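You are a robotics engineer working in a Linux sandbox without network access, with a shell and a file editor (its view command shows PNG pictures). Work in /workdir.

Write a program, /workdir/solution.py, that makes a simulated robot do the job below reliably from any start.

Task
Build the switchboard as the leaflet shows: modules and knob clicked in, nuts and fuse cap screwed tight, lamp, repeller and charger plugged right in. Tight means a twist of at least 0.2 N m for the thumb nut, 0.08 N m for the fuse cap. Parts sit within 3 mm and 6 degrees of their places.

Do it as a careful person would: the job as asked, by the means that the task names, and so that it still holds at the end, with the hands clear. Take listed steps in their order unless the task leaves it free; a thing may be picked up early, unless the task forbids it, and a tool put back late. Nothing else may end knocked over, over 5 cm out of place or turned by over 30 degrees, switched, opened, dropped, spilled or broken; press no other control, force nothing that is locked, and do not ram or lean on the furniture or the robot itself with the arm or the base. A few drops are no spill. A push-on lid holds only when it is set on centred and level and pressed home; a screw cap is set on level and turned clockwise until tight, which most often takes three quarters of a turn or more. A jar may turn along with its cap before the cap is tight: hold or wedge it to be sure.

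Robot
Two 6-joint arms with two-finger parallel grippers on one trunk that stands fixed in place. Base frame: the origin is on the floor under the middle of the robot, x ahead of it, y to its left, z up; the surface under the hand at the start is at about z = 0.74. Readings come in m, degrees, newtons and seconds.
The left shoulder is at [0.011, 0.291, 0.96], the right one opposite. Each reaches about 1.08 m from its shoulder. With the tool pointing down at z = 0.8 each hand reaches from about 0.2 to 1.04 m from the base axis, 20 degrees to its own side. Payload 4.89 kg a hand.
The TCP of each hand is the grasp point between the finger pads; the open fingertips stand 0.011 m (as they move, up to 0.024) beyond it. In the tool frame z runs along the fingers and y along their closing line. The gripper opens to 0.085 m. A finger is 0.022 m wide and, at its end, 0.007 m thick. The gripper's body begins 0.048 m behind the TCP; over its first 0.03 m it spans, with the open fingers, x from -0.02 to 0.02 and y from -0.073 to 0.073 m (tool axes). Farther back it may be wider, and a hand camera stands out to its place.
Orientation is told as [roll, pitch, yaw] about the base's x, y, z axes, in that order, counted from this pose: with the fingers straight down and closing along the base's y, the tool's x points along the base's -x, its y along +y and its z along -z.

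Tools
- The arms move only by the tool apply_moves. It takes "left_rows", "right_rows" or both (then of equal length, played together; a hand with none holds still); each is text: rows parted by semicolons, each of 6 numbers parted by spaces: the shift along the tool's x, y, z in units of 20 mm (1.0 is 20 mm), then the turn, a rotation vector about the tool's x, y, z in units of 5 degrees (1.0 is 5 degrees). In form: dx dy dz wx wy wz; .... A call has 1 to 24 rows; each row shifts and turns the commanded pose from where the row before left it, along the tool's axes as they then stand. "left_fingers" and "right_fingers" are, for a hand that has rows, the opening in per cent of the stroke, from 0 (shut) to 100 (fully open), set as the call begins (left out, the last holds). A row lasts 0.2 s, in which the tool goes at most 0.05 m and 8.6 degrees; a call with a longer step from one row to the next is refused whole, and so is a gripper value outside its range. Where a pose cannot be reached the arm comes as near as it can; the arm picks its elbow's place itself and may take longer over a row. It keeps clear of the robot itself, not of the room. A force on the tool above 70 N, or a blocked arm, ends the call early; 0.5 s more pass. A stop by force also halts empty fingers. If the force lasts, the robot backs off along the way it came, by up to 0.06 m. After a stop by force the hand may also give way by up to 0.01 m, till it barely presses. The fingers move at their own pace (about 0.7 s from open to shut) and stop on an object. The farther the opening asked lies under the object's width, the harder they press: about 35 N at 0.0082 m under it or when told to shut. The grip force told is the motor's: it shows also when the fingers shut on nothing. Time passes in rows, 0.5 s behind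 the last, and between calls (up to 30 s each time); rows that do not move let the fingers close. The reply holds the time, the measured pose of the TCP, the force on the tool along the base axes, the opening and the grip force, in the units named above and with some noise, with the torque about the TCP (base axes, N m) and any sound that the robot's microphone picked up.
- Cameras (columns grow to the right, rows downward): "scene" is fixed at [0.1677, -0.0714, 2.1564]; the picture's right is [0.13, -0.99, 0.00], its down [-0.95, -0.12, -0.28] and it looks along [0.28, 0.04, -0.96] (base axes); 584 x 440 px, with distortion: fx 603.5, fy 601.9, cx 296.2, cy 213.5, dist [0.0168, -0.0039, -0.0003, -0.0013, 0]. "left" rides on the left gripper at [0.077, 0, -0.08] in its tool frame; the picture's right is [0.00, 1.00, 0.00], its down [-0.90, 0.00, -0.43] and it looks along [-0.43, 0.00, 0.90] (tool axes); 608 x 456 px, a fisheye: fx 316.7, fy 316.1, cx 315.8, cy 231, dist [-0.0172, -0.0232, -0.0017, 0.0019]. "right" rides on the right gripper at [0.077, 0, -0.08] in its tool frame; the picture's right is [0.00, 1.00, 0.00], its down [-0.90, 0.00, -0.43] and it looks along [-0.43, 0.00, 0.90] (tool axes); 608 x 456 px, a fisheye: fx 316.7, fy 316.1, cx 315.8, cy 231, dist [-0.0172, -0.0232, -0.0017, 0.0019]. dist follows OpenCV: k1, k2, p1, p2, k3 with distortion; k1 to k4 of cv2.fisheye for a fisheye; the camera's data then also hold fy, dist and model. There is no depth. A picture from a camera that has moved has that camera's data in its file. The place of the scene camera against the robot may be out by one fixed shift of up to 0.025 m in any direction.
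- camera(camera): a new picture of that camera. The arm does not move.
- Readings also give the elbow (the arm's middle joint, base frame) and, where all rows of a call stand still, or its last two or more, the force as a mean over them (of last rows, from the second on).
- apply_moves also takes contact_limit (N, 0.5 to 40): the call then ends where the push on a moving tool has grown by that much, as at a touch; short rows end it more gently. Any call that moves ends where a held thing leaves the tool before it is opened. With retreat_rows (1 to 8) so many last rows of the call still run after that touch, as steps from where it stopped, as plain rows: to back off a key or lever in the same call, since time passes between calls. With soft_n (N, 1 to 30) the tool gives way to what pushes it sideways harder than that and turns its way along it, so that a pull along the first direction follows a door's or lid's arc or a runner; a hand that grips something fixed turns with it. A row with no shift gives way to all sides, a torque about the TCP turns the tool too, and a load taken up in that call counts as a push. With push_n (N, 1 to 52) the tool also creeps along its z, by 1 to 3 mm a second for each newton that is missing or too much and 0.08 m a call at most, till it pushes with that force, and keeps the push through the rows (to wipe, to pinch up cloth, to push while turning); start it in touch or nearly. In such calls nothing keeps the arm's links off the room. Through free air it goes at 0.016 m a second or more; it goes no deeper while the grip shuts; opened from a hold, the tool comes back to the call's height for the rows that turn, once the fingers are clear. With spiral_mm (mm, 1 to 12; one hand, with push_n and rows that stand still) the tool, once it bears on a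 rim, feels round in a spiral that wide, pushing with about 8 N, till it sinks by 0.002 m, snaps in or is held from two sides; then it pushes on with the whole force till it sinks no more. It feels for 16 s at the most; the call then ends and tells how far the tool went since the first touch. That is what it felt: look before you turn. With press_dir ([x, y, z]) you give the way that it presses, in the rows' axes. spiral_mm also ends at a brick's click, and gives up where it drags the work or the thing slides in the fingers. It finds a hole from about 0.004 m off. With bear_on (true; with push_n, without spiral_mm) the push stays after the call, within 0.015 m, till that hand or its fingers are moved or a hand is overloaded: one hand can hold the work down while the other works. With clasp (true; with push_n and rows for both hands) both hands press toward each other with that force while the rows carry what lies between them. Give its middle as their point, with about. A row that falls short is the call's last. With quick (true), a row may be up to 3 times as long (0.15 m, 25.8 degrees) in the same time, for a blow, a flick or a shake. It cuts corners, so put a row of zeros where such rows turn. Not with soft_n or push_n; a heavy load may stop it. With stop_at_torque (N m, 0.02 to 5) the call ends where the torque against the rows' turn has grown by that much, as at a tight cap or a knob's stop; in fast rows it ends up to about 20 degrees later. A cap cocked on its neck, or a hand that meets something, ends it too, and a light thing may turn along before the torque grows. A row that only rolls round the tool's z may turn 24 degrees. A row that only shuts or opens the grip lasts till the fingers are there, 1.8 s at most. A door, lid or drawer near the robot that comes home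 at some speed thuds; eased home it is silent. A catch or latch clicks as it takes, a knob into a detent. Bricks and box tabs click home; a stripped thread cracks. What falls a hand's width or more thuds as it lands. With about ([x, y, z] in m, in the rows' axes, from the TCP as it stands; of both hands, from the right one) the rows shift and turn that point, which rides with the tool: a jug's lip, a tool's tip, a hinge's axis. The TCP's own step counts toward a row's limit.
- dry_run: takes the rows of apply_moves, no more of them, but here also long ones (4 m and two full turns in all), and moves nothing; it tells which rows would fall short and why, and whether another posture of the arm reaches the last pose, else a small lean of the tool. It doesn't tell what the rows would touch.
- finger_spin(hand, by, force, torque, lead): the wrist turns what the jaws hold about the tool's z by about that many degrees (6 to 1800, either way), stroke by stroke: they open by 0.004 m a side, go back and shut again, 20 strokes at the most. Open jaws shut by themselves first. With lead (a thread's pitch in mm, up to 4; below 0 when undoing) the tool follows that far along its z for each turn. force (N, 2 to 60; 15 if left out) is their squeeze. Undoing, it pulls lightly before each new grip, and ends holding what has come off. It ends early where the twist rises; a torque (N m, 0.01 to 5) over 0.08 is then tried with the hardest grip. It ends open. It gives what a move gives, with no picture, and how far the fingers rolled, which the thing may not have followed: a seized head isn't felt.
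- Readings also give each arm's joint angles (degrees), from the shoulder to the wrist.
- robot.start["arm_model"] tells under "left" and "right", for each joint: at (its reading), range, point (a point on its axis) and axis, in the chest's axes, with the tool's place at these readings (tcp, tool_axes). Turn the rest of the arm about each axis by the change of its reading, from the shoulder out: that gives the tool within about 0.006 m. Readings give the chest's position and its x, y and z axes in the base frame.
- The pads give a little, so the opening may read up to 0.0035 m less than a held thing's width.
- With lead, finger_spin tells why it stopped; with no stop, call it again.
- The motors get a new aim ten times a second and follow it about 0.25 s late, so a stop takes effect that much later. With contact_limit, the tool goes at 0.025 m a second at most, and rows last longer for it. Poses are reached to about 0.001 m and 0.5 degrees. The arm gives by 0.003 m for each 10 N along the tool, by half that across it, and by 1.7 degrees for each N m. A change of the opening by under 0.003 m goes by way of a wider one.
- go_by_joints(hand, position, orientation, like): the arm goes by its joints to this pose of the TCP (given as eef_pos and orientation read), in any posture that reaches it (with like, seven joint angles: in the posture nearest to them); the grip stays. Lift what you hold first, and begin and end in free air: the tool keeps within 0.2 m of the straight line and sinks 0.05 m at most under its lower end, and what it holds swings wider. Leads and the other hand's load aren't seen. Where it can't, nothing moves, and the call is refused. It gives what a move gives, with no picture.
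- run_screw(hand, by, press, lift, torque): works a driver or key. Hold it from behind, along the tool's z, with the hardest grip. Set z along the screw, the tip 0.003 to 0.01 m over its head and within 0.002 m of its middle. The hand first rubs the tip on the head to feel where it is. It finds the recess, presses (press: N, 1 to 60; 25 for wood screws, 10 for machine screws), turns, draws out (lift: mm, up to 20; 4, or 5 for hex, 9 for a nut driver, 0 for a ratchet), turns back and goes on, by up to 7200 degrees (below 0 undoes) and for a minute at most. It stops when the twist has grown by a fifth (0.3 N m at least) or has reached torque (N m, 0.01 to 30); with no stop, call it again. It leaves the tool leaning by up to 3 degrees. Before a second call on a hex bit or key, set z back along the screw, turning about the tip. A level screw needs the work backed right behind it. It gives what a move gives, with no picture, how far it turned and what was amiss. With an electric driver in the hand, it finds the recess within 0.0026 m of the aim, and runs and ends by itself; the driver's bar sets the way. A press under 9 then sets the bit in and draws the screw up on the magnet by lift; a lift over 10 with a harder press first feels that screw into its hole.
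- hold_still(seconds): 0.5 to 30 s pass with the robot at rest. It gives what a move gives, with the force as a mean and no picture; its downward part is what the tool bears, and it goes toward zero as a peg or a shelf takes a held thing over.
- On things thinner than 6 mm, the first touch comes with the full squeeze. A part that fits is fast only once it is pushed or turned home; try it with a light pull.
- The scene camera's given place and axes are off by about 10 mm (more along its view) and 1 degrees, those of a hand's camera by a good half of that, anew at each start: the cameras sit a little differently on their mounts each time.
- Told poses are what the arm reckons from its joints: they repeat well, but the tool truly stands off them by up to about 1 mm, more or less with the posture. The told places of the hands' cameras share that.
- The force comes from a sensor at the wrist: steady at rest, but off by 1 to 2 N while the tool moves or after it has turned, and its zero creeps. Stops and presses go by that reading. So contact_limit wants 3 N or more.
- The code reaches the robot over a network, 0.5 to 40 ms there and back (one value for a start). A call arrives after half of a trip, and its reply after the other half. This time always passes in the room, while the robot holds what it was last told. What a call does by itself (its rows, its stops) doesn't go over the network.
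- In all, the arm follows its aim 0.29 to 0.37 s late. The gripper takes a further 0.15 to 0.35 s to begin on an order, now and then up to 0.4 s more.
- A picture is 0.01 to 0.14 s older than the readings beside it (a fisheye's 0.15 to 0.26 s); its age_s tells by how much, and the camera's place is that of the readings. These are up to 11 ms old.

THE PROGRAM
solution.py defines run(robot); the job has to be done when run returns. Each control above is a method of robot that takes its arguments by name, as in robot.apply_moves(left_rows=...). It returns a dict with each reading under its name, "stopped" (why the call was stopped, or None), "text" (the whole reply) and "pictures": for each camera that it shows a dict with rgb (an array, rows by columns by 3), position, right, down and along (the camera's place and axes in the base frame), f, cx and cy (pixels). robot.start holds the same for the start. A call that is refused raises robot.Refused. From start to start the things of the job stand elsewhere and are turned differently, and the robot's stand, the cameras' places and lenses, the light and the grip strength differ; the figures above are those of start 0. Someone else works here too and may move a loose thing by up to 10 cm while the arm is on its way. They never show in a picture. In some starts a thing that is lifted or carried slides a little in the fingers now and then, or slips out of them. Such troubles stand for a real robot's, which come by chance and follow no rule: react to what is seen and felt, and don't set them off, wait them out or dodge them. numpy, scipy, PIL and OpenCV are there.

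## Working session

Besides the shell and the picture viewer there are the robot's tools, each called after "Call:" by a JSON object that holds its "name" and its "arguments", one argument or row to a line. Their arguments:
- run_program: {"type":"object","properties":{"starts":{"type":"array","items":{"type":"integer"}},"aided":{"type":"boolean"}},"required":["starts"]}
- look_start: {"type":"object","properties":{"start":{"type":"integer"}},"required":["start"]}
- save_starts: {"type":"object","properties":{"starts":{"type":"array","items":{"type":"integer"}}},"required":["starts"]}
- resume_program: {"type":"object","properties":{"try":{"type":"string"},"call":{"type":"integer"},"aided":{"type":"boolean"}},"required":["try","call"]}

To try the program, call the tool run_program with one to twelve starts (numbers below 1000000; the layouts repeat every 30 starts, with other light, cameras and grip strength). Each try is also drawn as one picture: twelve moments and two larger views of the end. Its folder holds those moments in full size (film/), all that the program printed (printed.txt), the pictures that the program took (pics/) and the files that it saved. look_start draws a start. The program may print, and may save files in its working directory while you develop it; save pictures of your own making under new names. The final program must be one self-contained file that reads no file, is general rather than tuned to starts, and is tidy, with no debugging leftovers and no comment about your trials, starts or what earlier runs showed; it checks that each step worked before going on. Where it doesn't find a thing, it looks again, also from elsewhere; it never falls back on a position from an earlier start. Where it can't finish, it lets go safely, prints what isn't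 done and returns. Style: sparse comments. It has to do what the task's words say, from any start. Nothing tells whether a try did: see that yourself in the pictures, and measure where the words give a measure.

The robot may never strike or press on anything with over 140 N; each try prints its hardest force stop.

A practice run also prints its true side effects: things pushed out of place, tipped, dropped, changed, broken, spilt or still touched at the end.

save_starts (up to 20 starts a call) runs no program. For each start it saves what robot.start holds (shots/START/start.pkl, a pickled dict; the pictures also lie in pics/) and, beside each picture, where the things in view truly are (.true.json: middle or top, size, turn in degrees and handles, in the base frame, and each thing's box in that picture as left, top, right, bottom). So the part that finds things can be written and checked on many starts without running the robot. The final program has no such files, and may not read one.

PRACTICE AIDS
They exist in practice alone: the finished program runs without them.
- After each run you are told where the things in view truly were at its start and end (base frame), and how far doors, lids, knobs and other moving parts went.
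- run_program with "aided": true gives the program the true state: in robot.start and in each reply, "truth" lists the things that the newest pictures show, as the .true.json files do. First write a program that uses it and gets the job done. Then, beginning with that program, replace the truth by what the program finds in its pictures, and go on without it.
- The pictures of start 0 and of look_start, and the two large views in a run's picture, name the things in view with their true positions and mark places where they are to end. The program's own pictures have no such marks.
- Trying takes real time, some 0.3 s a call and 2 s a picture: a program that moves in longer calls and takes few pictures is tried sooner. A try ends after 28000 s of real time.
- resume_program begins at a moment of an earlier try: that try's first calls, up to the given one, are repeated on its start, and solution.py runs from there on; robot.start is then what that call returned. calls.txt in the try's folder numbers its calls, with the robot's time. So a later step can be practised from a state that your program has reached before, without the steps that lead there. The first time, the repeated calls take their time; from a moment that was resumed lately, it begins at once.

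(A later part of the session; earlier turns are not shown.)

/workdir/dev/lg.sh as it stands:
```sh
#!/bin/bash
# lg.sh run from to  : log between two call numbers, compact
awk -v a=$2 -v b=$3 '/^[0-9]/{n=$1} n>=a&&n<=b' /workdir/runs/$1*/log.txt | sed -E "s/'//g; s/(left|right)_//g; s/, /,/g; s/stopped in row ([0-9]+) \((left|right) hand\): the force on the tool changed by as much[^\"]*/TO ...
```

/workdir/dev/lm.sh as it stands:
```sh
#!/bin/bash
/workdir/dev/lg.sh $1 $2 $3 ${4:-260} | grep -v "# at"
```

```bash
cd /workdir && cat dev/ev.sh; dev/lm.sh 042_start1027 860 925 200 | head -120
```

```text
#!/bin/bash
for r in /workdir/runs/$1*; do echo "== $(basename $r): $(awk '/^[0-9]/{n=$1} /EVENT/{if(/review.*22 things/||/slipped out/&&d){d=0;next}; d=/DROP/; sub(/# EVENT /,""); sub(/TROUBLE the /,"!"); sub(/TROUBLE /,"!"); gsub(/\.[0-9]/,""); sub(/review.*->/,"rev"); sub(/ things/,""); sub(/on box \[[0-9, ]*\]/,"box"); sub(/ at .*/,""); sub(/thumb /,""); printf "%s:%s; ", n, $0}' $r/log.txt | cut -c1-${2:-900})"; done
860 t2203 r {fingers: 100.0,rows: 18} p[ 623.3 -296. 851.8] o[0.2,-4.3,58.5] F[-2.5,1.8,0.4] M[-0.24,-0.41,-0.04] w84.7 g0.0 
861 pic 265
862 t2207 r {fingers: 100.0,rows: 16} p[ 619.8 -279.5 851.9] o[0.5,-4.6,-31.8] F[-0.4,-2.8,0.0] M[0.38,-0.16,0.13] w84.7 g0.0 
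863 pic 266
# refine study charger [265,266] 0.2 2.2 -2.0 -2.3 0.1 -0.5 s0.69 l0.85
# study charger 645.3 -285.4 758.1 -90.0 -0.0 89.8
# plan (cost 2.24 lean 40 w38 slack 6/3,-0.0 -13.7 38.3 180.0 -40.0 90.0,530.3 -16.3 810.7 0.5 0.3 88.6)
864 t2212 r {fingers: 58.62,rows: 15} p[ 606.7 -285.6 807.5] o[-0.6,-49.7,0.2] F[-1.6,-2.0,0.9] M[0.18,-0.19,0.33] w49.5 g0.1 
865 pic 267
# refine grip charger [267] -0.2 -1.8 -1.2 -0.4 0.3 -0.1 s0.79 l0.68
# refine grip charger [265,266,267,267] 0.1 -1.1 -0.5 -0.6 -0.3 -0.4 s0.71 l0.78
866 t2213 r {soft_n: 30,rows: 1} p[ 606.7 -285.5 807.6] o[-0.6,-49.7,0.2] F[0.1,0.0,0.1] M[0.0,0.01,-0.01] w49.5 g0.2 
867 t2215 r {soft_n: 30,rows: 3} p[ 607.8 -285.3 800.5] o[0.4,-50.2,-0.5] F[-0.3,0.0,0.2] M[0.01,-0.01,0.0] w49.5 g0.0 
868 t2216 r {contact_limit: 6,rows: 2} p[ 607.7 -285.5 772.8] o[-0.4,-49.9,0.4] F[0.1,0.4,0.2] M[-0.03,0.03,-0.05] w49.5 g0.1 
869 t2218 r {fingers: 0.0,rows: 3} p[ 607.6 -285.5 772.8] o[-0.4,-49.9,0.4] F[0.1,0.3,0.2] M[-0.03,0.01,-0.04] w38.1 g40.8 
870 t2220 r {rows: 4} p[ 606.8 -285.6 802.1] o[-0.4,-49.9,0.4] F[-0.1,0.5,-0.8] M[-0.05,-0.05,-0.06] w38.1 g40.5 
871 t2224 r {rows: 19} p[545. -15.9 889. ] o[-0.9,41.1,-2.2] F[-0.1,0.9,25.8] M[-0.44,0.83,0.03] w38.1 g40.7 [heard: pop]
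872 t2226 r {rows: 5} p[546.5 -15.8 886. ] o[-0.6,40.9,-1.8] F[3.0,0.6,46.4] M[-0.6,0.99,-0.04] w38.1 g40.9 
# EVENT TROUBLE the arm fell short
873 t2227 r {rows: 4} p[543.5 -17.4 897.7] o[0.2,40.1,-1.0] F[2.1,1.3,-2.2] M[-0.15,0.54,-0.01] w38.1 g40.3 [heard: snap]
874 t2231 r {rows: 16} p[ 605.5 -285.7 814.3] o[0.1,-50.2,0.0] F[-0.3,0.2,-0.3] M[-0.02,-0.01,-0.03] w38.1 g40.8 
875 t2235 r {contact_limit: 3.5,rows: 16} p[ 605.1 -285.7 773.1] o[0.1,-50.3,-0.1] F[0.6,0.5,1.2] M[-0.02,-0.06,-0.05] w38.1 g40.5 ["TOUCH16"]
876 t2237 r {fingers: 51.7,rows: 3} p[ 605. -285.7 773.2] o[0.1,-50.2,-0.1] F[0.2,0.5,-0.2] M[-0.03,0.0,-0.05] w43.6 g0.1 
877 t2238 r {soft_n: 30,rows: 1} p[ 605. -285.7 773.1] o[0.1,-50.2,-0.1] F[0.0,0.2,0.1] M[-0.01,0.01,-0.02] w43.6 g0.2 
878 t2240 r {rows: 7} p[ 605.1 -285.6 827.7] o[0.1,-50.2,-0.1] F[0.0,0.2,-0.6] M[-0.02,-0.06,-0.05] w43.6 g0.0 
# STEP 16 charger
879 t2244 r {fingers: 100.0,rows: 17} p[ 623.7 -296.1 851.1] o[-0.1,-4.4,58.4] F[-0.2,2.8,0.2] M[-0.4,0.06,-0.13] w85.1 g0.1 
880 pic 268
881 t2248 r {fingers: 100.0,rows: 16} p[ 619.7 -279.5 850.8] o[-0.2,-4.4,-31.9] F[2.1,-0.8,-1.0] M[0.09,0.33,-0.04] w85.1 g0.1 
882 pic 269
# refine study charger [268,269] -0.2 1.1 3.4 -1.0 0.4 -0.4 s0.70 l0.85
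# study charger 640.1 -286.0 758.2 90.0 0.0 -90.4
# plan (cost 2.24 lean 40 w38 slack 6/3,0.0 13.7 38.3 -180.0 -40.0 -90.0,530.3 -16.3 810.7 -0.5 -0.3 -91.4)
883 t2253 r {fingers: 58.62,rows: 15} p[ 602.2 -285.3 806.1] o[0.1,-50.2,-0.5] F[0.0,-0.2,0.1] M[0.02,0.0,0.01] w49.9 g0.2 
884 pic 270
# refine grip charger [270] 0.1 1.5 -1.2 0.4 0.2 0.3 s0.80 l0.71
# refine grip charger [268,269,270,270] 0.1 0.9 -0.5 0.5 -0.0 0.3 s0.73 l0.79
885 t2254 r {soft_n: 30,rows: 1} p[ 602.2 -285.4 806.1] o[0.1,-50.2,-0.6] F[0.0,0.2,-0.1] M[-0.01,0.0,-0.02] w49.9 g0.1 
886 t2255 r {soft_n: 30,rows: 3} p[ 602.1 -285.2 801.4] o[0.1,-50.2,-0.6] F[0.0,0.3,0.2] M[-0.03,0.02,-0.03] w49.9 g0.0 
887 t2256 r {soft_n: 30,rows: 2} p[ 602.5 -286.4 800.4] o[-0.1,-49.7,-0.4] F[0.0,-0.2,-0.6] M[0.02,-0.07,0.01] w49.9 g0.1 
888 t2258 r {contact_limit: 6,rows: 2} p[ 602.6 -286.2 772.6] o[-0.1,-49.8,0.1] F[-0.3,0.0,0.8] M[-0.01,0.06,0.01] w49.9 g0.1 
889 t2260 r {fingers: 0.0,rows: 3} p[ 602.3 -286.1 772.6] o[0.0,-50.0,0.0] F[0.0,0.1,0.4] M[0.0,0.04,0.0] w38.1 g40.3 
890 t2261 r {rows: 4} p[ 602.1 -286.1 802.3] o[0.0,-50.0,0.0] F[-0.3,-0.1,-0.5] M[0.0,-0.03,0.0] w38.1 g41.1 
891 t2266 r {rows: 19} p[544.7 -15.7 888.8] o[-0.8,41.5,-1.9] F[-0.4,0.5,26.7] M[-0.45,0.82,0.05] w38.1 g40.2 [heard: pop]
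892 t2267 r {rows: 5} p[546.6 -15.9 885.5] o[-0.6,40.3,-2.0] F[4.5,2.3,46.2] M[-0.58,1.09,0.02] w38.1 g40.8 
# EVENT TROUBLE the arm fell short
893 t2269 r {rows: 4} p[542.9 -17.2 897.8] o[0.0,39.5,-1.5] F[2.0,1.1,-1.4] M[-0.12,0.46,-0.01] w38.1 g40.2 
894 t2273 r {rows: 16} p[ 606.6 -286. 813.2] o[0.3,-50.0,-0.1] F[0.3,-0.1,-0.4] M[0.01,0.03,0.03] w38.1 g41.1 
895 t2276 r {contact_limit: 3.5,rows: 16} p[ 606.4 -285.9 774.4] o[0.3,-50.0,-0.2] F[0.4,0.1,0.6] M[0.02,0.02,-0.01] w38.1 g40.5 ["TOUCH16"]
896 t2278 r {fingers: 51.7,rows: 3} p[ 606.4 -285.8 774.4] o[0.3,-50.0,-0.2] F[-0.1,0.2,0.0] M[-0.03,-0.01,-0.04] w43.6 g0.0 
897 t2279 r {soft_n: 30,rows: 1} p[ 606.4 -285.9 774.4] o[0.3,-50.0,-0.2] F[0.0,0.2,0.3] M[-0.01,0.03,-0.01] w43.6 g0.0 
898 t2281 r {rows: 7} p[ 605.7 -285.9 829.7] o[0.3,-50.0,-0.2] F[0.6,-0.1,-0.5] M[0.02,-0.02,0.02] w43.6 g0.1 
# STEP 16 charger
899 t2285 r {fingers: 100.0,rows: 17} p[ 624.8 -295.4 851.3] o[-0.1,-4.6,58.4] F[-0.7,2.8,-0.5] M[-0.39,0.0,-0.13] w85.1 g0.0 
900 pic 271
901 t2289 r {fingers: 100.0,rows: 16} p[ 620.8 -280. 851.7] o[-0.1,-4.3,-32.1] F[2.5,-0.8,-0.7] M[0.09,0.39,-0.03] w85.1 g0.0 
902 pic 272
# refine study charger [271,272] -0.3 -2.0 3.6 1.9 -0.6 0.2 s0.71 l0.84
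# study charger 641.1 -285.5 758.3 90.0 -0.0 -90.5
# plan (cost 2.18 lean 50 w38 slack 6/3,0.0 14.4 34.1 -180.0 -50.0 -90.0,530.3 -16.3 810.7 -0.5 -0.3 -91.4)
903 t2294 r {fingers: 58.62,rows: 14} p[ 607. -285. 808.] o[-0.3,-40.4,-0.1] F[0.6,0.0,0.1] M[-0.01,0.09,0.0] w49.9 g0.1 
904 pic 273
# refine grip charger [273] 0.1 1.2 -1.8 -0.3 0.5 0.3 s0.83 l0.67
# refine grip charger [271,272,273,273] 0.2 1.9 0.0 3.5 0.1 0.4 s0.69 l0.76
905 t2295 r {soft_n: 30,rows: 1} p[ 607. -285. 808.1] o[-0.3,-40.4,-0.1] F[-0.3,0.0,0.2] M[0.0,-0.02,0.0] w49.9 g0.1 
906 t2296 r {soft_n: 30,rows: 3} p[ 607.3 -286.2 801.6] o[0.2,-39.7,-0.4] F[-0.2,0.2,0.1] M[-0.02,-0.01,-0.03] w49.9 g0.1 
907 t2297 r {soft_n: 30,rows: 2} p[ 606.9 -285.5 802.4] o[-0.2,-40.1,-0.5] F[-0.6,-0.2,0.2] M[0.02,-0.04,0.01] w49.9 g0.0 
908 t2299 r {contact_limit: 6,rows: 2} p[ 607. -285.3 773.6] o[-0.2,-40.1,-0.5] F[0.4,0.0,-0.5] M[0.0,-0.01,0.02] w49.9 g0.0 
909 t2301 r {fingers: 0.0,rows: 3} p[ 607.1 -285.2 773.4] o[-0.1,-40.1,-0.3] F[-0.3,0.2,-0.1] M[-0.03,-0.03,0.0] w38.1 g40.8 
910 t2302 r {rows: 4} p[ 607. -285.6 803.1] o[-0.1,-40.1,-0.3] F[0.1,0.1,-1.3] M[-0.01,-0.06,-0.03] w38.1 g40.6 
911 t2307 r {rows: 19} p[544.7 -16.1 885.4] o[-0.7,51.0,-2.1] F[1.9,2.1,28.5] M[-0.36,0.92,0.07] w38.1 g40.7 
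912 t2309 r {rows: 5} p[546. -16.7 879.9] o[-1.4,51.2,-2.4] F[3.0,1.3,48.7] M[-0.68,1.14,0.09] w38.1 g41.0 
# EVENT TROUBLE the arm fell short
913 t2310 r {rows: 4} p[543.5 -17.2 892.4] o[-0.2,49.7,-1.3] F[2.1,1.0,-2.4] M[-0.09,0.55,0.0] w38.1 g40.7 
914 t2314 r {rows: 16} p[ 609.9 -285.6 814. ] o[0.1,-39.9,-0.1] F[0.3,0.3,-1.0] M[-0.03,-0.02,-0.02] w38.1 g40.9 
915 t2318 r {contact_limit: 3.5,rows: 16} p[ 610.6 -285.4 774.3] o[0.2,-40.0,-0.1] F[0.2,-0.4,-0.1] M[0.06,-0.08,0.03] w38.1 g41.2 ["TOUCH16"]
916 t2320 r {fingers: 51.7,rows: 3} p[ 610.6 -285.4 774.3] o[0.2,-40.0,-0.1] F[-0.2,0.3,-0.5] M[-0.03,-0.06,-0.04] w43.6 g0.2 
917 t2321 r {soft_n: 30,rows: 1} p[ 610.6 -285.4 774.3] o[0.2,-40.0,-0.1] F[0.1,-0.1,0.0] M[0.01,0.01,0.01] w43.6 g0.1 
918 t2323 r {rows: 7} p[ 610.5 -285.2 829.8] o[0.2,-40.0,-0.1] F[0.2,-0.7,-0.2] M[0.07,0.0,0.04] w43.6 g0.0 
# EVENT FAIL
# STEP 17 repeller
CHK s17 918
919 t2328 r {fingers: 100.0,rows: 20} p[560.6 -21. 936.7] o[-0.2,-4.5,86.9] F[-0.9,2.1,0.5] M[-0.28,-0.05,-0.14] w85.1 g0.0 
920 pic 274
921 t2332 r {fingers: 100.0,rows: 16} p[512.6 32.9 937.9] o[-0.1,-4.5,-3.0] F[1.3,-0.7,0.0] M[0.1,0.25,-0.04] w85.1 g0.1 
922 pic 275
# fit sight_box [274,275] -0.1 0.0 0.0 0.0 -0.0 0.1 s0.69
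923 t2336 r {fingers: 100.0,rows: 16} p[ 862.8 -247. 862.5] o[0.1,-4.5,57.7] F[-0.5,1.9,0.0] M[-0.27,0.01,-0.12] w85.1 g0.1 
924 pic 276
925 t2340 r {fingers: 100.0,rows: 16} p[ 860.9 -229. 863.9] o[0.0,-4.5,-32.3] F[1.2,-2.2,0.0] M[0.29,0.2,-0.02] w85.1 g0.0 
```

```bash
cd /workdir && cat dev/harness.py dev/e14.py dev/e0.py
```

```text
import pickle as _pk, time as _time, base64 as _b64, traceback as _tb
np.set_printoptions(precision=2,suppress=True,linewidth=170)
STATE=None;STRICT=False
#STATE
KN={k.name:k for k in list(globals().values()) if isinstance(k,Kind)}
PICS=[];CHK={};LOGF=open('log.txt','w')
def six(T):return np.r_[T[:3,3]*1e3,Rotation.from_matrix(T[:3,:3]).as_euler('xyz',degrees=True)]
class Spy:
    place=None
    def __init__(s,r):
        s.r=r;s.n=STATE['n'] if STATE else 0;s.start=STATE['start'] if STATE else r.start;s.truth=None;s.loud=False;s.Refused=r.Refused
    def __getattr__(s,name):
        def f(**k):
            o=getattr(s.r,name)(**k);s.n+=1
            if o.get('truth'):s.truth=o['truth']
            h=k.get('hand') or ('left' if 'left_rows' in k else 'right')
            if name!='camera':
                extra=[l for l in o['text'].split('\n') if l.strip() and not l.startswith(('clock','left_','right_','chest','stops so')) and 'joints allow' not in l]
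                line=f"{s.n} t{o['clock']:.0f} {h[0]} {name if name!='apply_moves' else ''} { {a:(b.count(';')+1 if 'rows' in a else np.round(b,2).tolist()) for a,b in k.items() if a!='hand'} } p{np.array(o[h+'_eef_pos'])*1e3} o{o[h+'_orientation']} F{o[h+'_force']} M{o[h+'_torque']} w{o[h+'_grip_width']*1e3:.1f} g{o[h+'_finger_force']} {extra or ''}"
            else:line=f'{s.n} camera {k} pic {len(PICS)}'
            print(line,file=LOGF,flush=True)
            if s.loud:print(line)
            return o
        return f
_vi=View.__init__
def _vinit(v,p,a):_vi(v,p,a);v.picture={k:x for k,x in p.items() if k!='rgb'}
View.__init__=_vinit
_look=Arm.look
def _l(arm):
    v=_look(arm);p={k:x for k,x in v.picture.items() if k!='rgb'};p.update(tool=arm.tool.copy(),arm=arm.name,width=arm.width,call=arm.robot.n,mount=arm.mount,white=arm.white,truth=arm.robot.truth,
      things=[(t.kind.name,arm.tool@arm.hold if t is arm.held else t.pose.copy()) for t in JOB.bench.things],held=JOB.bench.things.index(arm.held) if arm.held else None);v.number=len(PICS);PICS.append(p);return v
Arm.look=_l
def checkpoint(name):
    j=JOB;st={k:v for k,v in j.robot.start.items() if k not in('truth',)};st['pictures']={c:{k:v for k,v in p.items() if k!='rgb'} for c,p in st['pictures'].items()}
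    CHK[name]=dict(n=j.robot.n,start=st,things=[(t.kind.name,{k:copy.deepcopy(v) for k,v in vars(t).items() if k not in('kind','shape','tried')}) for t in j.bench.things],lim=(j.bench.low,j.bench.high),done={STEPS.index(s):j.bench.things.index(t) for s,t in j.done.items()},
        arms={a.name:({k:copy.deepcopy(v) for k,v in vars(a).items() if k not in('robot','held','reply','lost')},j.bench.things.index(a.held) if a.held else None) for a in(j.left,j.right)})
    print('CHK',name,j.robot.n,file=LOGF,flush=True)
def begin(robot):
    global JOB,SPY
    SPY=Spy(robot);JOB=j=Job(SPY)
    if STATE:
        for n,d in STATE['things']:t=Thing(KN[n],d['pose']);vars(t).update(d);j.bench.things.append(t)
        j.bench.low=STATE["lim"][0];j.done={STEPS[s]:j.bench.things[t] for s,t in STATE['done'].items()}
        for a in(j.left,j.right):d,h=STATE['arms'][a.name];vars(a).update(d);a.held=None if h is None else j.bench.things[h]
    return j
def note(*a):print('#',*a,file=LOGF,flush=True)
def f1(v):return ' '.join('%.1f'%x for x in v)
def wrapm(C,name,after=None,before=None):
    f=getattr(C,name)
    def g(*a,**k):
        if before:before(*a,**k)
        t0=_time.process_time();r=f(*a,**k)
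        if after:after(r,*a,**k)
        if _time.process_time()-t0>20 and name in('plan','detour','review'):note('slow',name,round(_time.process_time()-t0))
        return r
    setattr(C,name,g)
import sys as _sys
_fit=fit
def fit(shape,start,views,*a,**k):
    T,s=_fit(shape,start,views,*a,**k);c=_sys._getframe(1).f_code.co_name
    if c in('check_hold','sight_box','take_aim','calibrate'):
        ax=k.get('axes');ax=start if ax is None else pose(ax[:3,:3],start[:3,3]);note(' fit',c,[v.number for v in views],f1(six(inverse(ax)@T@inverse(start)@ax)),'s%.2f'%s)
    return T,s
_refine=refine
def refine(t,views,*a,**k):
    P=t.pose;_refine(t,views,*a,**k);c=_sys._getframe(1).f_code.co_name
    if c in('study','grip','sits'):note(' refine',c,t.kind.name,[v.number for v in views],f1(six(inverse(P)@t.pose)),'s%.2f l%.2f'%(t.support,t.likeness))
    return t
EVENTS=[]
def event(s):EVENTS.append(f'{SPY.n}:{s}');note('EVENT',s)
def _plan(p,*a):note(' plan',p and ('cost %.2f lean %.0f w%s slack %s/%s'%(p.cost,angle(p.grasp.pose[:3,2],-EZ),p.grasp.width,p.slack,p.leaving_slack),f1(six(p.grasp.pose)),f1(six(p.place))))
wrapm(Bench,'plan',_plan)
wrapm(Bench,'detour',lambda r,b,arm,t,p:event('detour '+t.kind.name+' FAILS'*(not r)))
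wrapm(Job,'attempt',before=lambda j,arm,s:(note('STEP',STEPS.index(s),s.kind.name),checkpoint(f's{STEPS.index(s)}') if f's{STEPS.index(s)}' not in CHK else 0))
wrapm(Job,'recover',before=lambda j,arm:event('TROUBLE '+str(_sys.exc_info()[1])[:110]))
wrapm(Job,'insert',lambda r,j,arm,s,p:(note(' insert',r,'clicked'*arm.clicked,f1(six(inverse(p)@arm.tool@arm.hold))),r or event('no entry '+s.kind.name)),lambda j,arm,s,p:setattr(SPY,'place',(arm,p)))
_co=Job.attempt
def _att(j,arm,s,N=collections.Counter()):
    N[s]+=1
    if len(EVENTS)>2 and len({e.split(':')[1] for e in EVENTS[-3:]})==1 and 'TROUBLE' in EVENTS[-1]:raise RuntimeError('same trouble thrice')
    if any('not to be found' in e for e in EVENTS[-1:]) and STRICT:raise RuntimeError('not found thrice')
    return _co(j,arm,s)
Job.attempt=_att
import warnings;warnings.simplefilter('ignore',UserWarning)
wrapm(Job,'let_go',before=lambda *a:setattr(SPY,'place',None))
wrapm(Job,'prod',lambda r,j,arm,t:event('prod %s -> %d'%(t.kind.name,j.left.clicks+j.right.clicks)))
wrapm(Job,'sits',lambda r,j,t,*a:r or event('does not sit '+t.kind.name))
wrapm(Lookout,'review',lambda r,j,arm,p:event('review %s -> %d things'%(f1(p*1e3),len(j.bench.things))))
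wrapm(Lookout,'study',lambda r,j,arm,t:note(' study',t.kind.name,f1(six(t.pose))) if r else event('gone '+t.kind.name))
_ff=find_fallen
def find_fallen(kind,views,others,low,high,hints):
    t=_ff(kind,views,others,low,high,hints);FALLS.append(dict(kind=kind.name,views=[v.number for v in views],before=[v.number for v in JOB.noted[0]],then=JOB.noted[1],hints=hints,things=[(t.kind.name,t.pose,t.seat) for t in others],found=t and t.pose,n=SPY.n))
    event('on box %s %s'%([v.number for v in views],t and f1(six(inverse(JOB.bench.the(BOX).pose)@t.pose))+' s%d l%d'%(100*t.support,100*t.likeness)));return t
FALLS=[]
wrapm(Lookout,'survey',lambda r,j:[note(t.kind.name,f1(six(t.pose))) for t in j.bench.things])
wrapm(Arm,'read',lambda r,arm,*a:SPY.place and arm is SPY.place[0] and note('   at',f1(six(inverse(SPY.place[1])@arm.tool@arm.hold))))
_run=run
def main(j):
    global Job
    if STATE:j.survey=lambda:None
    J=Job;Job=lambda r:j
    try:_run(j.robot)
    finally:Job=J
def run(robot):
    t0=_time.time();j=begin(robot)
    try:main(j)
    except Exception:print(_tb.format_exc()[-900:] if 'thrice' not in _tb.format_exc()[-40:] else 'thrice')
    checkpoint('end');print('calls',SPY.n,'pics',len(PICS),'real %.0f cpu %.0f'%(_time.time()-t0,_time.process_time()),len(EVENTS),'events','MB',__import__('resource').getrusage(0).ru_maxrss//1024)
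    _pk.dump(CHK,open('chk.pkl','wb'));_pk.dump(FALLS,open('falls.pkl','wb'))
    _pk.dump(PICS,open('pics.pkl','wb'))
# drops over the box of nuts, fuse (thrice), knob, cap, plugs; goes on after a failure
STRICT=True
_go=Lookout.go;_R={};_SEEN=set()
def _g(j,arm,goal,opening=None):
    if arm.held and _sys._getframe(1).f_code.co_name=='take_aim':
        step=_sys._getframe(1).f_locals['step']
        rng=_R.setdefault(0,np.random.default_rng(int(j.robot.start['pictures']['scene']['rgb'].sum())))
        if step not in _SEEN and STEPS.index(step)>11:
            _SEEN.add(step);c=j.bench.the(BOX).pose
            d=apply(c,np.array([rng.uniform(-85,85),rng.uniform(-50,50),0])*MM)-(c@seat_of(step))[:3,3]
            _go(j,arm,shift(d[0],d[1],.012+.04*(step.kind in PLUGS[1:]))@goal);t=arm.held;w=arm.width
            event('DROP %s at %s'%(t.kind.name,f1(apply(inverse(c),(arm.tool@arm.hold)[:3,3])*1e3)))
            arm.held=None;arm.fingers(w+8);arm.move(up(arm.aim,35));arm.held=t;arm.fingers(0)
    return _go(j,arm,goal,opening)
Lookout.go=_g
_mr=Job.make_room;_F=collections.Counter()
def _m(j,arm,t):
    _F[t.kind]+=1
    if _F[t.kind]>3:raise RuntimeError('stuck')
    return _mr(j,arm,t)
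Job.make_room=_m
def _work(j):
    if j.done:return
    b=j.bench;bad=set()
    for i in[*range(13),13,13,13,*range(14,19)]:
        s=STEPS[i];arm=j.left if s.kind.large else j.right
        if i in bad:continue
        if s in j.done:
            t=j.done.pop(s);t.seat=None;views=j.look_at(arm,t.centre,.19)
            j.grip(arm,t,b.plan(arm,t,[up(t.pose,30)],True),views);j.set_down(arm,*b.refuge(arm));_SEEN.discard(s)
        try:j.carry_out(arm,s)
        except (Trouble,RuntimeError) as e:print('FAIL',s.kind.name,e);event('FAIL');bad.add(i);j.doubts=[]
        if i in(0,9,10,18):j.park(arm)
Job.work=_work
```

```bash
cd /workdir && dev/lm.sh 042_start1030 1030 1110 180 | grep -v "pic \|fingers: 100" | head -70; tail -5 runs/042_start1030/printed.txt; ls runs/042_start1030 runs/042_start1030/film | head -40
```

```text
# refine study lamp [288,289] 0.1 0.3 0.5 0.4 0.3 0.4 s0.87 l0.86
# study lamp 851.7 -197.7 765.8 0.0 0.0 133.0
# plan (cost 0.08 lean 0 w40 slack 6/3,0.0 0.0 26.6 180.0 0.0 90.0,506.2 47.6 809.6 0.2 0.2 -172.7)
1034 t2680 r {fingers: 60.96,rows: 14} p[ 851.8 -197.1 828. ] o[0.0,-0.1,43.2] F[-0.3,1.2,-0.2] M[-0.15,-0.07,0.02] w52.4 g0.1 [hardest press of base,trunk or arm so far: 79 N]
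# refine grip lamp [290] -0.1 -0.1 -0.6 -0.3 -0.6 -0.1 s0.78 l0.82
# refine grip lamp [288,289,290,290] -0.1 -0.0 -0.5 0.2 -0.1 -0.2 s0.81 l0.84
1036 t2681 r {soft_n: 30,rows: 1} p[ 851.8 -197.1 828. ] o[0.0,-0.1,43.2] F[0.1,-0.1,-0.2] M[0.02,0.01,-0.01] w52.4 g0.1 [hardest press of base,trunk or arm so far: 79 N]
1037 t2682 r {soft_n: 30,rows: 4} p[ 851.8 -198. 820. ] o[0.0,-0.1,42.7] F[0.4,0.5,0.2] M[-0.08,0.06,-0.01] w52.4 g0.1 [hardest press of base,trunk or arm so far: 79 N]
1038 t2684 r {contact_limit: 6,rows: 2} p[ 852.1 -197.9 792.5] o[0.0,-0.1,42.7] F[-0.1,0.0,-0.2] M[0.01,-0.03,0.02] w52.4 g0.1 [hardest press of base,trunk or arm so far: 79 N]
1039 t2686 r {fingers: 0.0,rows: 3} p[ 852. -198.1 791.4] o[0.0,-0.2,42.7] F[0.8,0.1,-0.7] M[0.01,0.11,0.01] w40.1 g43.3 [hardest press of base,trunk or arm so far: 79 N]
1040 t2687 r {rows: 4} p[ 851.6 -198. 821.7] o[0.0,-0.1,42.7] F[0.6,0.3,-1.8] M[-0.04,0.08,0.0] w40.1 g43.4 [hardest press of base,trunk or arm so far: 79 N]
1041 t2692 r {rows: 22} p[523. 66.1 917.2] o[0.1,-0.3,97.3] F[-0.3,-1.9,-1.3] M[0.28,0.0,0.0] w40.1 g43.5 [hardest press of base,trunk or arm so far: 79 N]
# EVENT DROP lamp at -28.7 49.1 151.0
1042 t2694 r {fingers: 56.39,rows: 3} p[523. 66.2 917.3] o[0.0,0.2,97.3] F[0.4,-2.0,-1.1] M[0.31,0.1,-0.01] w47.6 g0.0 [heard: thud,hardest press of base,trunk or arm so far: 79 N]
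1043 t2695 r {rows: 2} p[522.7 66. 952.5] o[-0.1,0.2,97.3] F[0.4,-1.3,-0.3] M[0.2,0.1,0.0] w47.6 g0.0 [hardest press of base,trunk or arm so far: 79 N]
1044 t2697 r {fingers: 0.0,rows: 3} p[522.7 66. 952.5] o[0.0,0.2,97.3] F[0.7,-1.4,-1.0] M[0.22,0.12,0.0] w0.0 g31.2 [hardest press of base,trunk or arm so far: 79 N]
# EVENT TROUBLE the lamp slipped out
1045 t2698 r {fingers: 7.03,rows: 3} p[522.7 66. 952.5] o[0.0,0.2,97.3] F[0.6,-1.2,-0.7] M[0.19,0.12,0.0] w6.1 g0.1 [hardest press of base,trunk or arm so far: 79 N]
1046 t2699 r {soft_n: 30,rows: 1} p[522.7 66. 952.5] o[0.0,0.2,97.3] F[0.1,-0.3,-0.2] M[0.04,0.01,0.0] w6.1 g0.2 [hardest press of base,trunk or arm so far: 79 N]
1047 t2701 r {rows: 7} p[ 522.7 66.1 1007.2] o[-0.1,0.2,97.3] F[-1.2,-0.1,-0.2] M[0.01,-0.18,-0.01] w6.1 g0.0 [hardest press of base,trunk or arm so far: 79 N]
# STEP 18 lamp
# fit sight_box [291,292] 0.2 0.1 0.0 0.0 -0.0 -0.0 s0.75
# EVENT on box [291,292] None
# EVENT review 522.7 66.0 952.5 -> 21 things
# EVENT review 851.9 -197.7 765.3 -> 21 things
# EVENT review 558.3 21.0 777.4 -> 21 things
# EVENT review 600.0 -250.0 740.0 -> 21 things
# EVENT review 400.0 -250.0 740.0 -> 21 things
# EVENT review 800.0 -250.0 740.0 -> 21 things
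# EVENT review 600.0 -450.0 740.0 -> 21 things
# EVENT review 400.0 -450.0 740.0 -> 21 things
# EVENT review 800.0 -450.0 740.0 -> 21 things
# EVENT review 600.0 -50.0 740.0 -> 21 things
# EVENT review 400.0 -50.0 740.0 -> 21 things
# EVENT review 800.0 -50.0 740.0 -> 21 things
# EVENT review 600.0 150.0 740.0 -> 21 things
# EVENT review 400.0 150.0 740.0 -> 21 things
FAIL fuse stuck
FAIL lamp not found thrice
Not fitted: fuse, lamp
calls 1116 pics 323 real 3348 cpu 359 86 events MB 405
runs/042_start1030:
calls.txt
chk.pkl
falls.pkl
film
film.png
log.txt
pics
pics.pkl
printed.txt
solution.py

runs/042_start1030/film:
00_0s.png
01_52s.png
02_132s.png
03_218s.png
04_358s.png
05_565s.png
06_960s.png
07_1253s.png
08_1550s.png
09_1928s.png
10_2403s.png
11_2853s.png
```

```bash
cd /workdir && dev/ev.sh 042_start1045 3000; dev/ev.sh 042_start1027 3500;  dev/ev.sh 042_start1030 3000
```

```text
== 042_start1045: 96:!red socket has moved; 103:gone red socket; 403:DROP nut; 413:box 38 36 70 -1 -1 -117 s78 l73; 474:DROP fuse; 484:does not sit fuse; 488:box -46 11 70 -0 0 -11 s88 l89; 550:DROP fuse; 560:does not sit fuse; 564:box 64 9 67 74 -10 4 s74 l89; 626:DROP fuse; 636:does not sit fuse; 640:box -51 -16 71 86 -3 4 s80 l89; 652:detour fuse; 668:does not sit fuse; 704:DROP knob; 714:box -59 3 75 73 2 55 s71 l84; 731:detour knob; 753:detour knob; 803:DROP fuse cap; 813:box None; 817:rev 21; 821:rev 21; 825:rev 21; 829:rev 21; 833:rev 21; 846:detour fuse cap; 853:!fingers missed the fuse cap; 862:detour fuse cap FAILS; 883:gone fuse cap; 887:rev 21; 892:rev 21; 896:rev 21; 900:rev 21; 904:rev 21; 908:rev 21; 912:rev 21; 916:rev 21; 921:rev 21; 925:rev 21; 929:rev 21; 933:rev 21; 937:rev 21; 941:rev 21; 941:!fuse cap is not to be found; 944:FAIL; 962:DROP charger; 973:box None; 977:rev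 21; 981:rev 21; 985:detour charger; 1012:!charger has slid too far in the fingers; 1037:no entry charger; 1045:no entry charger; 1048:!charger has slid too far in the fingers; 1060:!charger has moved; 1092:prod charger -> 10; 1092:prod black socket -> 10; 1095:!arm fell short; 1102:box 33 -35 69 -6 2 -0 s58 l81; 1111:!something is in the way of the fingers; 1118:box 33 -35 69 -6 2 -0 s59 l81; 1128:!something is in the way of the fingers; 1135:box 28 -36 69 -5 7 -1 s61 l82; 1163:prod charger -> 10; 1163:!charger is not home in its seat; 1170:box 66 -35 97 179 -74 -179 s70 l81; 1209:DROP repeller; 1219:box 52 10 86 -25 -6 179 s81 l85; 1223:rev 21; 1227:rev 21; 1266:DROP lamp; 1276:box 39 -18 115 90 0 174 s75 l84; 1280:rev 21; 1284:rev 21; 
== 042_start1027: 341:!nut has moved; 348:gone nut; 400:DROP nut; 410:box 76 -33 66 21 2 93 s84 l82; 467:DROP fuse; 477:does not sit fuse; 481:box -105 -50 67 90 -2 44 s77 l70; 543:DROP fuse; 553:does not sit fuse; 557:box None; 561:rev 21; 565:rev 21; 569:rev 21; 577:gone fuse; 581:rev 21; 585:rev 21; 589:rev 21; 593:rev 21; 597:rev 21; 606:gone fuse; 610:rev 21; 614:rev 21; 618:rev 21; 626:gone fuse; 630:rev 21; 634:rev 21; 638:rev 21; 642:rev 21; 642:!fuse is not to be found; 645:FAIL; 662:DROP knob; 672:box 18 44 72 1 0 14 s86 l67; 676:rev 21; 680:rev 21; 719:DROP fuse cap; 729:box None; 733:rev 20; 737:rev 20; 741:rev 20; 745:rev 21; 749:rev 21; 753:rev 21; 757:rev 21; 761:rev 21; 765:rev 21; 770:rev 21; 774:rev 21; 778:rev 21; 782:rev 21; 786:rev 21; 790:rev 21; 790:!fuse cap is not to be found; 793:FAIL; 801:detour charger; 825:DROP charger; 835:box 160 -40 38 179 -2 -150 s70 l79; 839:rev 21; 843:rev 21; 847:detour charger; 872:!arm fell short; 892:!arm fell short; 912:!arm fell short; 918:FAIL; 934:DROP repeller; 944:box -0 35 92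 30 -88 -29 s75 l78; 948:rev 21; 952:rev 21; 979:prod repeller -> 10; 979:prod red socket -> 10; 984:prod switch -> 10; 989:prod switch -> 10; 993:prod black socket -> 11; 1009:DROP lamp; 1019:box None; 1023:rev 20; 1027:rev 21; 1031:detour lamp; 1047:detour lamp; 1063:detour lamp; 1079:detour lamp; 1095:detour lamp; 1111:detour lamp; 1128:detour lamp; 1145:detour lamp; 1161:detour lamp; 1177:detour lamp; 1193:detour lamp; 1209:detour lamp; 1226:detour lamp; 1239:FAIL; 
== 042_start1030: 378:DROP nut; 388:box 2 -109 -1 4 -1 -9 s90 l81; 445:DROP fuse; 455:does not sit fuse; 459:box 5 0 80 0 0 113 s82 l90; 520:DROP fuse; 530:does not sit fuse; 534:box -27 2 87 128 -8 -10 s77 l84; 596:DROP fuse; 606:does not sit fuse; 610:box -16 -22 71 93 1 -127 s71 l91; 622:detour fuse FAILS; 626:!fuse cannot be taken; 633:does not sit fuse; 637:box -36 -8 78 108 -0 54 s76 l90; 641:detour fuse FAILS; 645:!fuse cannot be taken; 652:does not sit fuse; 656:box -37 -6 72 88 -6 52 s75 l90; 660:detour fuse FAILS; 664:!fuse cannot be taken; 671:does not sit fuse; 675:box -36 -5 73 -109 -86 -113 s73 l90; 679:detour fuse FAILS; 679:FAIL; 687:detour knob; 711:DROP knob; 721:box -52 -7 69 24 -4 -172 s85 l77; 739:!something is in the way of the fingers; 746:box -52 -7 69 24 3 171 s86 l77; 755:!something is in the way of the fingers; 762:box -50 -8 70 34 -1 -166 s82 l81; 766:detour knob; 815:DROP fuse cap; 825:box 84 32 64 0 0 -79 s83 l52; 871:detour charger; 897:DROP charger; 907:box 113 123 14 105 -14 85 s64 l65; 925:!something is in the way of the fingers; 959:detour repeller; 985:DROP repeller; 995:box -19 -8 86 24 -14 -153 s81 l87; 1041:DROP lamp; 1051:box None; 1055:rev 21; 1059:rev 21; 1063:rev 21; 1067:rev 21; 1071:rev 21; 1075:rev 21; 1079:rev 21; 1083:rev 21; 1087:rev 21; 1092:rev 21; 1096:rev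 21; 1100:rev 21; 1104:rev 21; 1108:rev 21; 1112:rev 21; 1112:!lamp is not to be found; 1115:FAIL; 
```

```bash
cd /workdir && for f in runs/0{26,28,29,3,4}*/log.txt; do l=$(grep -m1 "hardest press" $f | cut -c1-230); [ -n "$l" ] && echo "$f: $l" && grep -o "hardest press[^N]*N" $f | uniq; done
```

```text
runs/042_start1030/log.txt: 924 t2432 r  {'soft_n': 30, 'right_rows': 3} p[649.8 159.8 796. ] o[-0.1, -47.5, 1.4] F[0.1, -0.7, -0.5] M[0.08, -0.04, 0.08] w43.2 g0.2 ['the right forearm leant on something, up to 34 N', 'hardest press of base, trunk or arm so 
hardest press of base, trunk or arm so far: 34 N
hardest press of base, trunk or arm so far: 79 N
```

```bash
cd /workdir && dev/lm.sh 042_start1030 906 945 260 | grep -v "pic \|# refine"; grep -n "^# \(box\|leaflet\)" runs/042_start1030/log.txt | head -3; grep "^92[345] " runs/042_start1030/calls.txt | cut -c1-400
```

```text
906 t2389 r {fingers: 100.0,rows: 16} p[506. 24.4 936.9] o[-0.2,-4.6,-3.3] F[0.8,2.1,0.2] M[-0.27,0.02,-0.03] w85.3 g0.0 
# fit sight_box [253,254] 0.0 0.3 -0.0 0.0 -0.0 0.0 s0.76
# EVENT on box [253,254] 113.6 123.7 14.6 105.9 -14.3 85.4 s64 l65
908 t2403 r {fingers: 100.0,rows: 16} p[593.2 14.4 917.9] o[0.0,-4.4,87.7] F[0.1,-0.6,0.3] M[0.09,-0.02,0.0] w85.3 g0.0 
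910 t2407 r {fingers: 100.0,rows: 16} p[533.4 79.4 917.5] o[0.0,-4.4,-2.0] F[0.3,1.9,0.1] M[-0.25,-0.05,0.0] w85.3 g0.1 
# EVENT review 595.1 76.6 918.8 -> 22 things
912 t2411 r {fingers: 100.0,rows: 15} p[ 608.8 -338.8 917.5] o[0.0,-4.4,58.1] F[0.5,0.5,-0.1] M[-0.04,0.04,-0.01] w85.3 g0.2 
914 t2415 r {fingers: 100.0,rows: 16} p[ 590. -253.1 918.4] o[0.3,-4.5,-32.1] F[0.3,2.5,0.5] M[-0.36,-0.06,-0.04] w85.3 g0.0 
# EVENT review 642.3 -286.1 759.1 -> 22 things
916 t2419 r {fingers: 100.0,rows: 20} p[668.2 147.2 840.9] o[0.2,-4.2,88.5] F[0.0,-0.8,0.1] M[0.17,-0.01,0.0] w85.3 g0.1 
918 t2423 r {fingers: 100.0,rows: 16} p[655.5 160.1 842. ] o[0.2,-4.6,-1.4] F[0.9,1.5,1.3] M[-0.2,0.05,0.01] w85.3 g0.0 
# study charger 695.8 161.0 750.4 90.0 -0.0 -88.2
# plan (cost 4.09 lean 50 w38 slack 2.5/3,0.0 18.3 45.3 -180.0 -50.0 -90.0,609.7 -5.5 810.0 -0.2 -0.1 7.4)
920 t2428 r {fingers: 50.41,rows: 10} p[651.2 159.5 803.7] o[-0.3,-40.0,1.9] F[-0.1,1.2,0.9] M[-0.08,-0.02,-0.11] w43.2 g0.1 
922 t2429 r {soft_n: 30,rows: 1} p[651.2 159.5 803.9] o[-0.2,-40.0,1.9] F[0.1,-0.4,0.1] M[0.04,0.02,0.04] w43.2 g0.1 
923 t2430 r {soft_n: 30,rows: 4} p[649.6 159.4 797.1] o[0.3,-47.3,1.2] F[-0.3,0.3,-0.5] M[-0.05,-0.09,-0.04] w43.2 g0.1 [the right forearm leant on something,up to 18 N]
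924 t2432 r {soft_n: 30,rows: 3} p[649.8 159.8 796. ] o[-0.1,-47.5,1.4] F[0.1,-0.7,-0.5] M[0.08,-0.04,0.08] w43.2 g0.2 [the right forearm leant on something,up to 34 N,hardest press of base,trunk or arm so far: 34 N]
925 t2434 r {contact_limit: 6,rows: 2} p[652.7 166. 809.5] o[0.8,-48.2,0.7] F[-0.8,-0.1,0.2] M[-0.01,-0.04,0.0] w43.2 g0.1 [the right forearm leant on something,up to 80 N,hardest press of base,trunk or arm so far: 79 N,stopped in row 2 (right hand): the arm w
# EVENT TROUBLE something is in the way of the fingers
926 t2435 r {fingers: 57.68,rows: 3} p[652.6 166. 809.5] o[0.8,-48.2,0.7] F[-0.8,0.1,0.3] M[-0.02,-0.05,-0.03] w49.3 g0.1 [hardest press of base,trunk or arm so far: 79 N]
927 t2436 r {soft_n: 30,rows: 1} p[652.6 166. 809.5] o[0.8,-48.2,0.7] F[0.1,0.1,0.2] M[-0.01,0.03,-0.01] w49.3 g0.0 [hardest press of base,trunk or arm so far: 79 N]
928 t2438 r {rows: 7} p[653.5 166.4 864.8] o[0.8,-48.2,0.7] F[0.8,0.0,0.3] M[0.0,0.08,0.02] w49.3 g0.2 [hardest press of base,trunk or arm so far: 79 N]
# STEP 16 charger
929 t2443 r {fingers: 100.0,rows: 21} p[681.9 147.8 842.3] o[0.0,-4.5,87.9] F[1.0,-0.9,-0.1] M[0.13,0.22,0.04] w85.3 g0.1 [hardest press of base,trunk or arm so far: 79 N]
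931 t2447 r {fingers: 100.0,rows: 16} p[670.8 159.9 841.9] o[-0.1,-4.4,-1.7] F[1.1,1.1,0.7] M[-0.17,0.17,0.01] w85.3 g0.0 [hardest press of base,trunk or arm so far: 79 N]
# study charger 695.6 161.4 750.5 90.0 0.0 -87.6
# plan (cost 3.95 lean 60 w38 slack 2.5/3,0.0 18.5 40.7 -180.0 -60.0 -90.0,609.7 -5.5 810.0 -0.2 -0.1 7.4)
933 t2452 r {fingers: 50.41,rows: 9} p[654.8 160.1 803.2] o[0.2,-30.2,2.2] F[0.7,0.8,1.0] M[-0.11,0.16,-0.03] w42.8 g0.1 [hardest press of base,trunk or arm so far: 79 N]
935 t2452 r {soft_n: 30,rows: 1} p[654.9 160.1 803.2] o[0.2,-30.2,2.2] F[-0.1,-0.1,-0.1] M[0.01,-0.01,-0.01] w42.8 g0.0 [hardest press of base,trunk or arm so far: 79 N]
936 t2454 r {soft_n: 30,rows: 3} p[656.1 159.6 797.8] o[0.0,-29.8,1.7] F[-0.3,-0.4,0.0] M[0.04,-0.04,0.07] w42.8 g0.1 [hardest press of base,trunk or arm so far: 79 N]
937 t2455 r {contact_limit: 6,rows: 2} p[656. 159.8 769. ] o[0.0,-29.7,1.7] F[0.2,0.6,-0.3] M[-0.06,0.0,-0.08] w42.8 g0.0 [hardest press of base,trunk or arm so far: 79 N]
938 t2457 r {fingers: 0.0,rows: 3} p[655.8 159.6 769.1] o[0.1,-30.0,1.7] F[-0.3,0.5,-0.7] M[-0.05,-0.1,-0.05] w38.1 g43.3 [hardest press of base,trunk or arm so far: 79 N]
939 t2458 r {rows: 4} p[656. 159.4 799.8] o[0.1,-30.0,1.7] F[0.2,0.5,-1.4] M[-0.05,-0.05,-0.09] w38.1 g43.9 [hardest press of base,trunk or arm so far: 79 N]
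940 t2464 r {rows: 24} p[607.1 13.2 915.3] o[-0.4,60.2,96.6] F[0.5,-0.5,-0.5] M[-0.01,0.12,-0.07] w38.1 g43.1 [hardest press of base,trunk or arm so far: 79 N]
941 t2465 r {rows: 4} p[606.7 12.8 879.9] o[-0.3,60.3,97.1] F[0.4,0.0,-1.0] M[-0.09,0.1,-0.05] w38.1 g42.9 [hardest press of base,trunk or arm so far: 79 N]
# fit check_hold [265] -1.6 0.2 -0.3 -0.0 -0.2 -0.0 s0.73
# fit check_hold [265] -0.1 0.3 -2.4 0.1 0.0 0.0 s0.59
# fit check_hold [265] -0.3 -0.0 -1.9 -0.0 0.2 0.0 s0.80
# fit sight_box [265] -0.1 0.2 -0.2 0.0 -0.0 -0.2 s0.65
# fit take_aim [265] 1.2 -0.1 0.0 -0.0 0.0 0.0 s0.62
943 t2467 r {soft_n: 30,rows: 1} p[606.7 12.8 879.9] o[-0.3,60.3,97.1] F[-0.2,0.0,-0.4] M[0.01,-0.01,0.02] w38.1 g43.3 [hardest press of base,trunk or arm so far: 79 N]
944 t2468 r {soft_n: 30,rows: 3} p[607.1 11.8 873.9] o[-0.4,60.2,96.6] F[-0.3,-0.3,0.2] M[0.12,-0.02,0.04] w38.1 g43.8 [hardest press of base,trunk or arm so far: 79 N]
945 t2470 r {contact_limit: 4,rows: 9} p[606.8 11.3 862.2] o[-0.3,60.3,96.7] F[0.3,-0.6,-0.8] M[0.0,0.04,-0.01] w38.1 g43.4 [hardest press of base,trunk or arm so far: 79 N,"TOUCH6"]
39:# leaflet 1010.3 63.2 740.0 0.0 -0.0 -0.1
40:# box 562.0 24.6 740.0 0.0 0.0 8.3
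923 2430.3 s apply_moves
924 2431.5 s apply_moves
925 2433.5 s apply_moves
```

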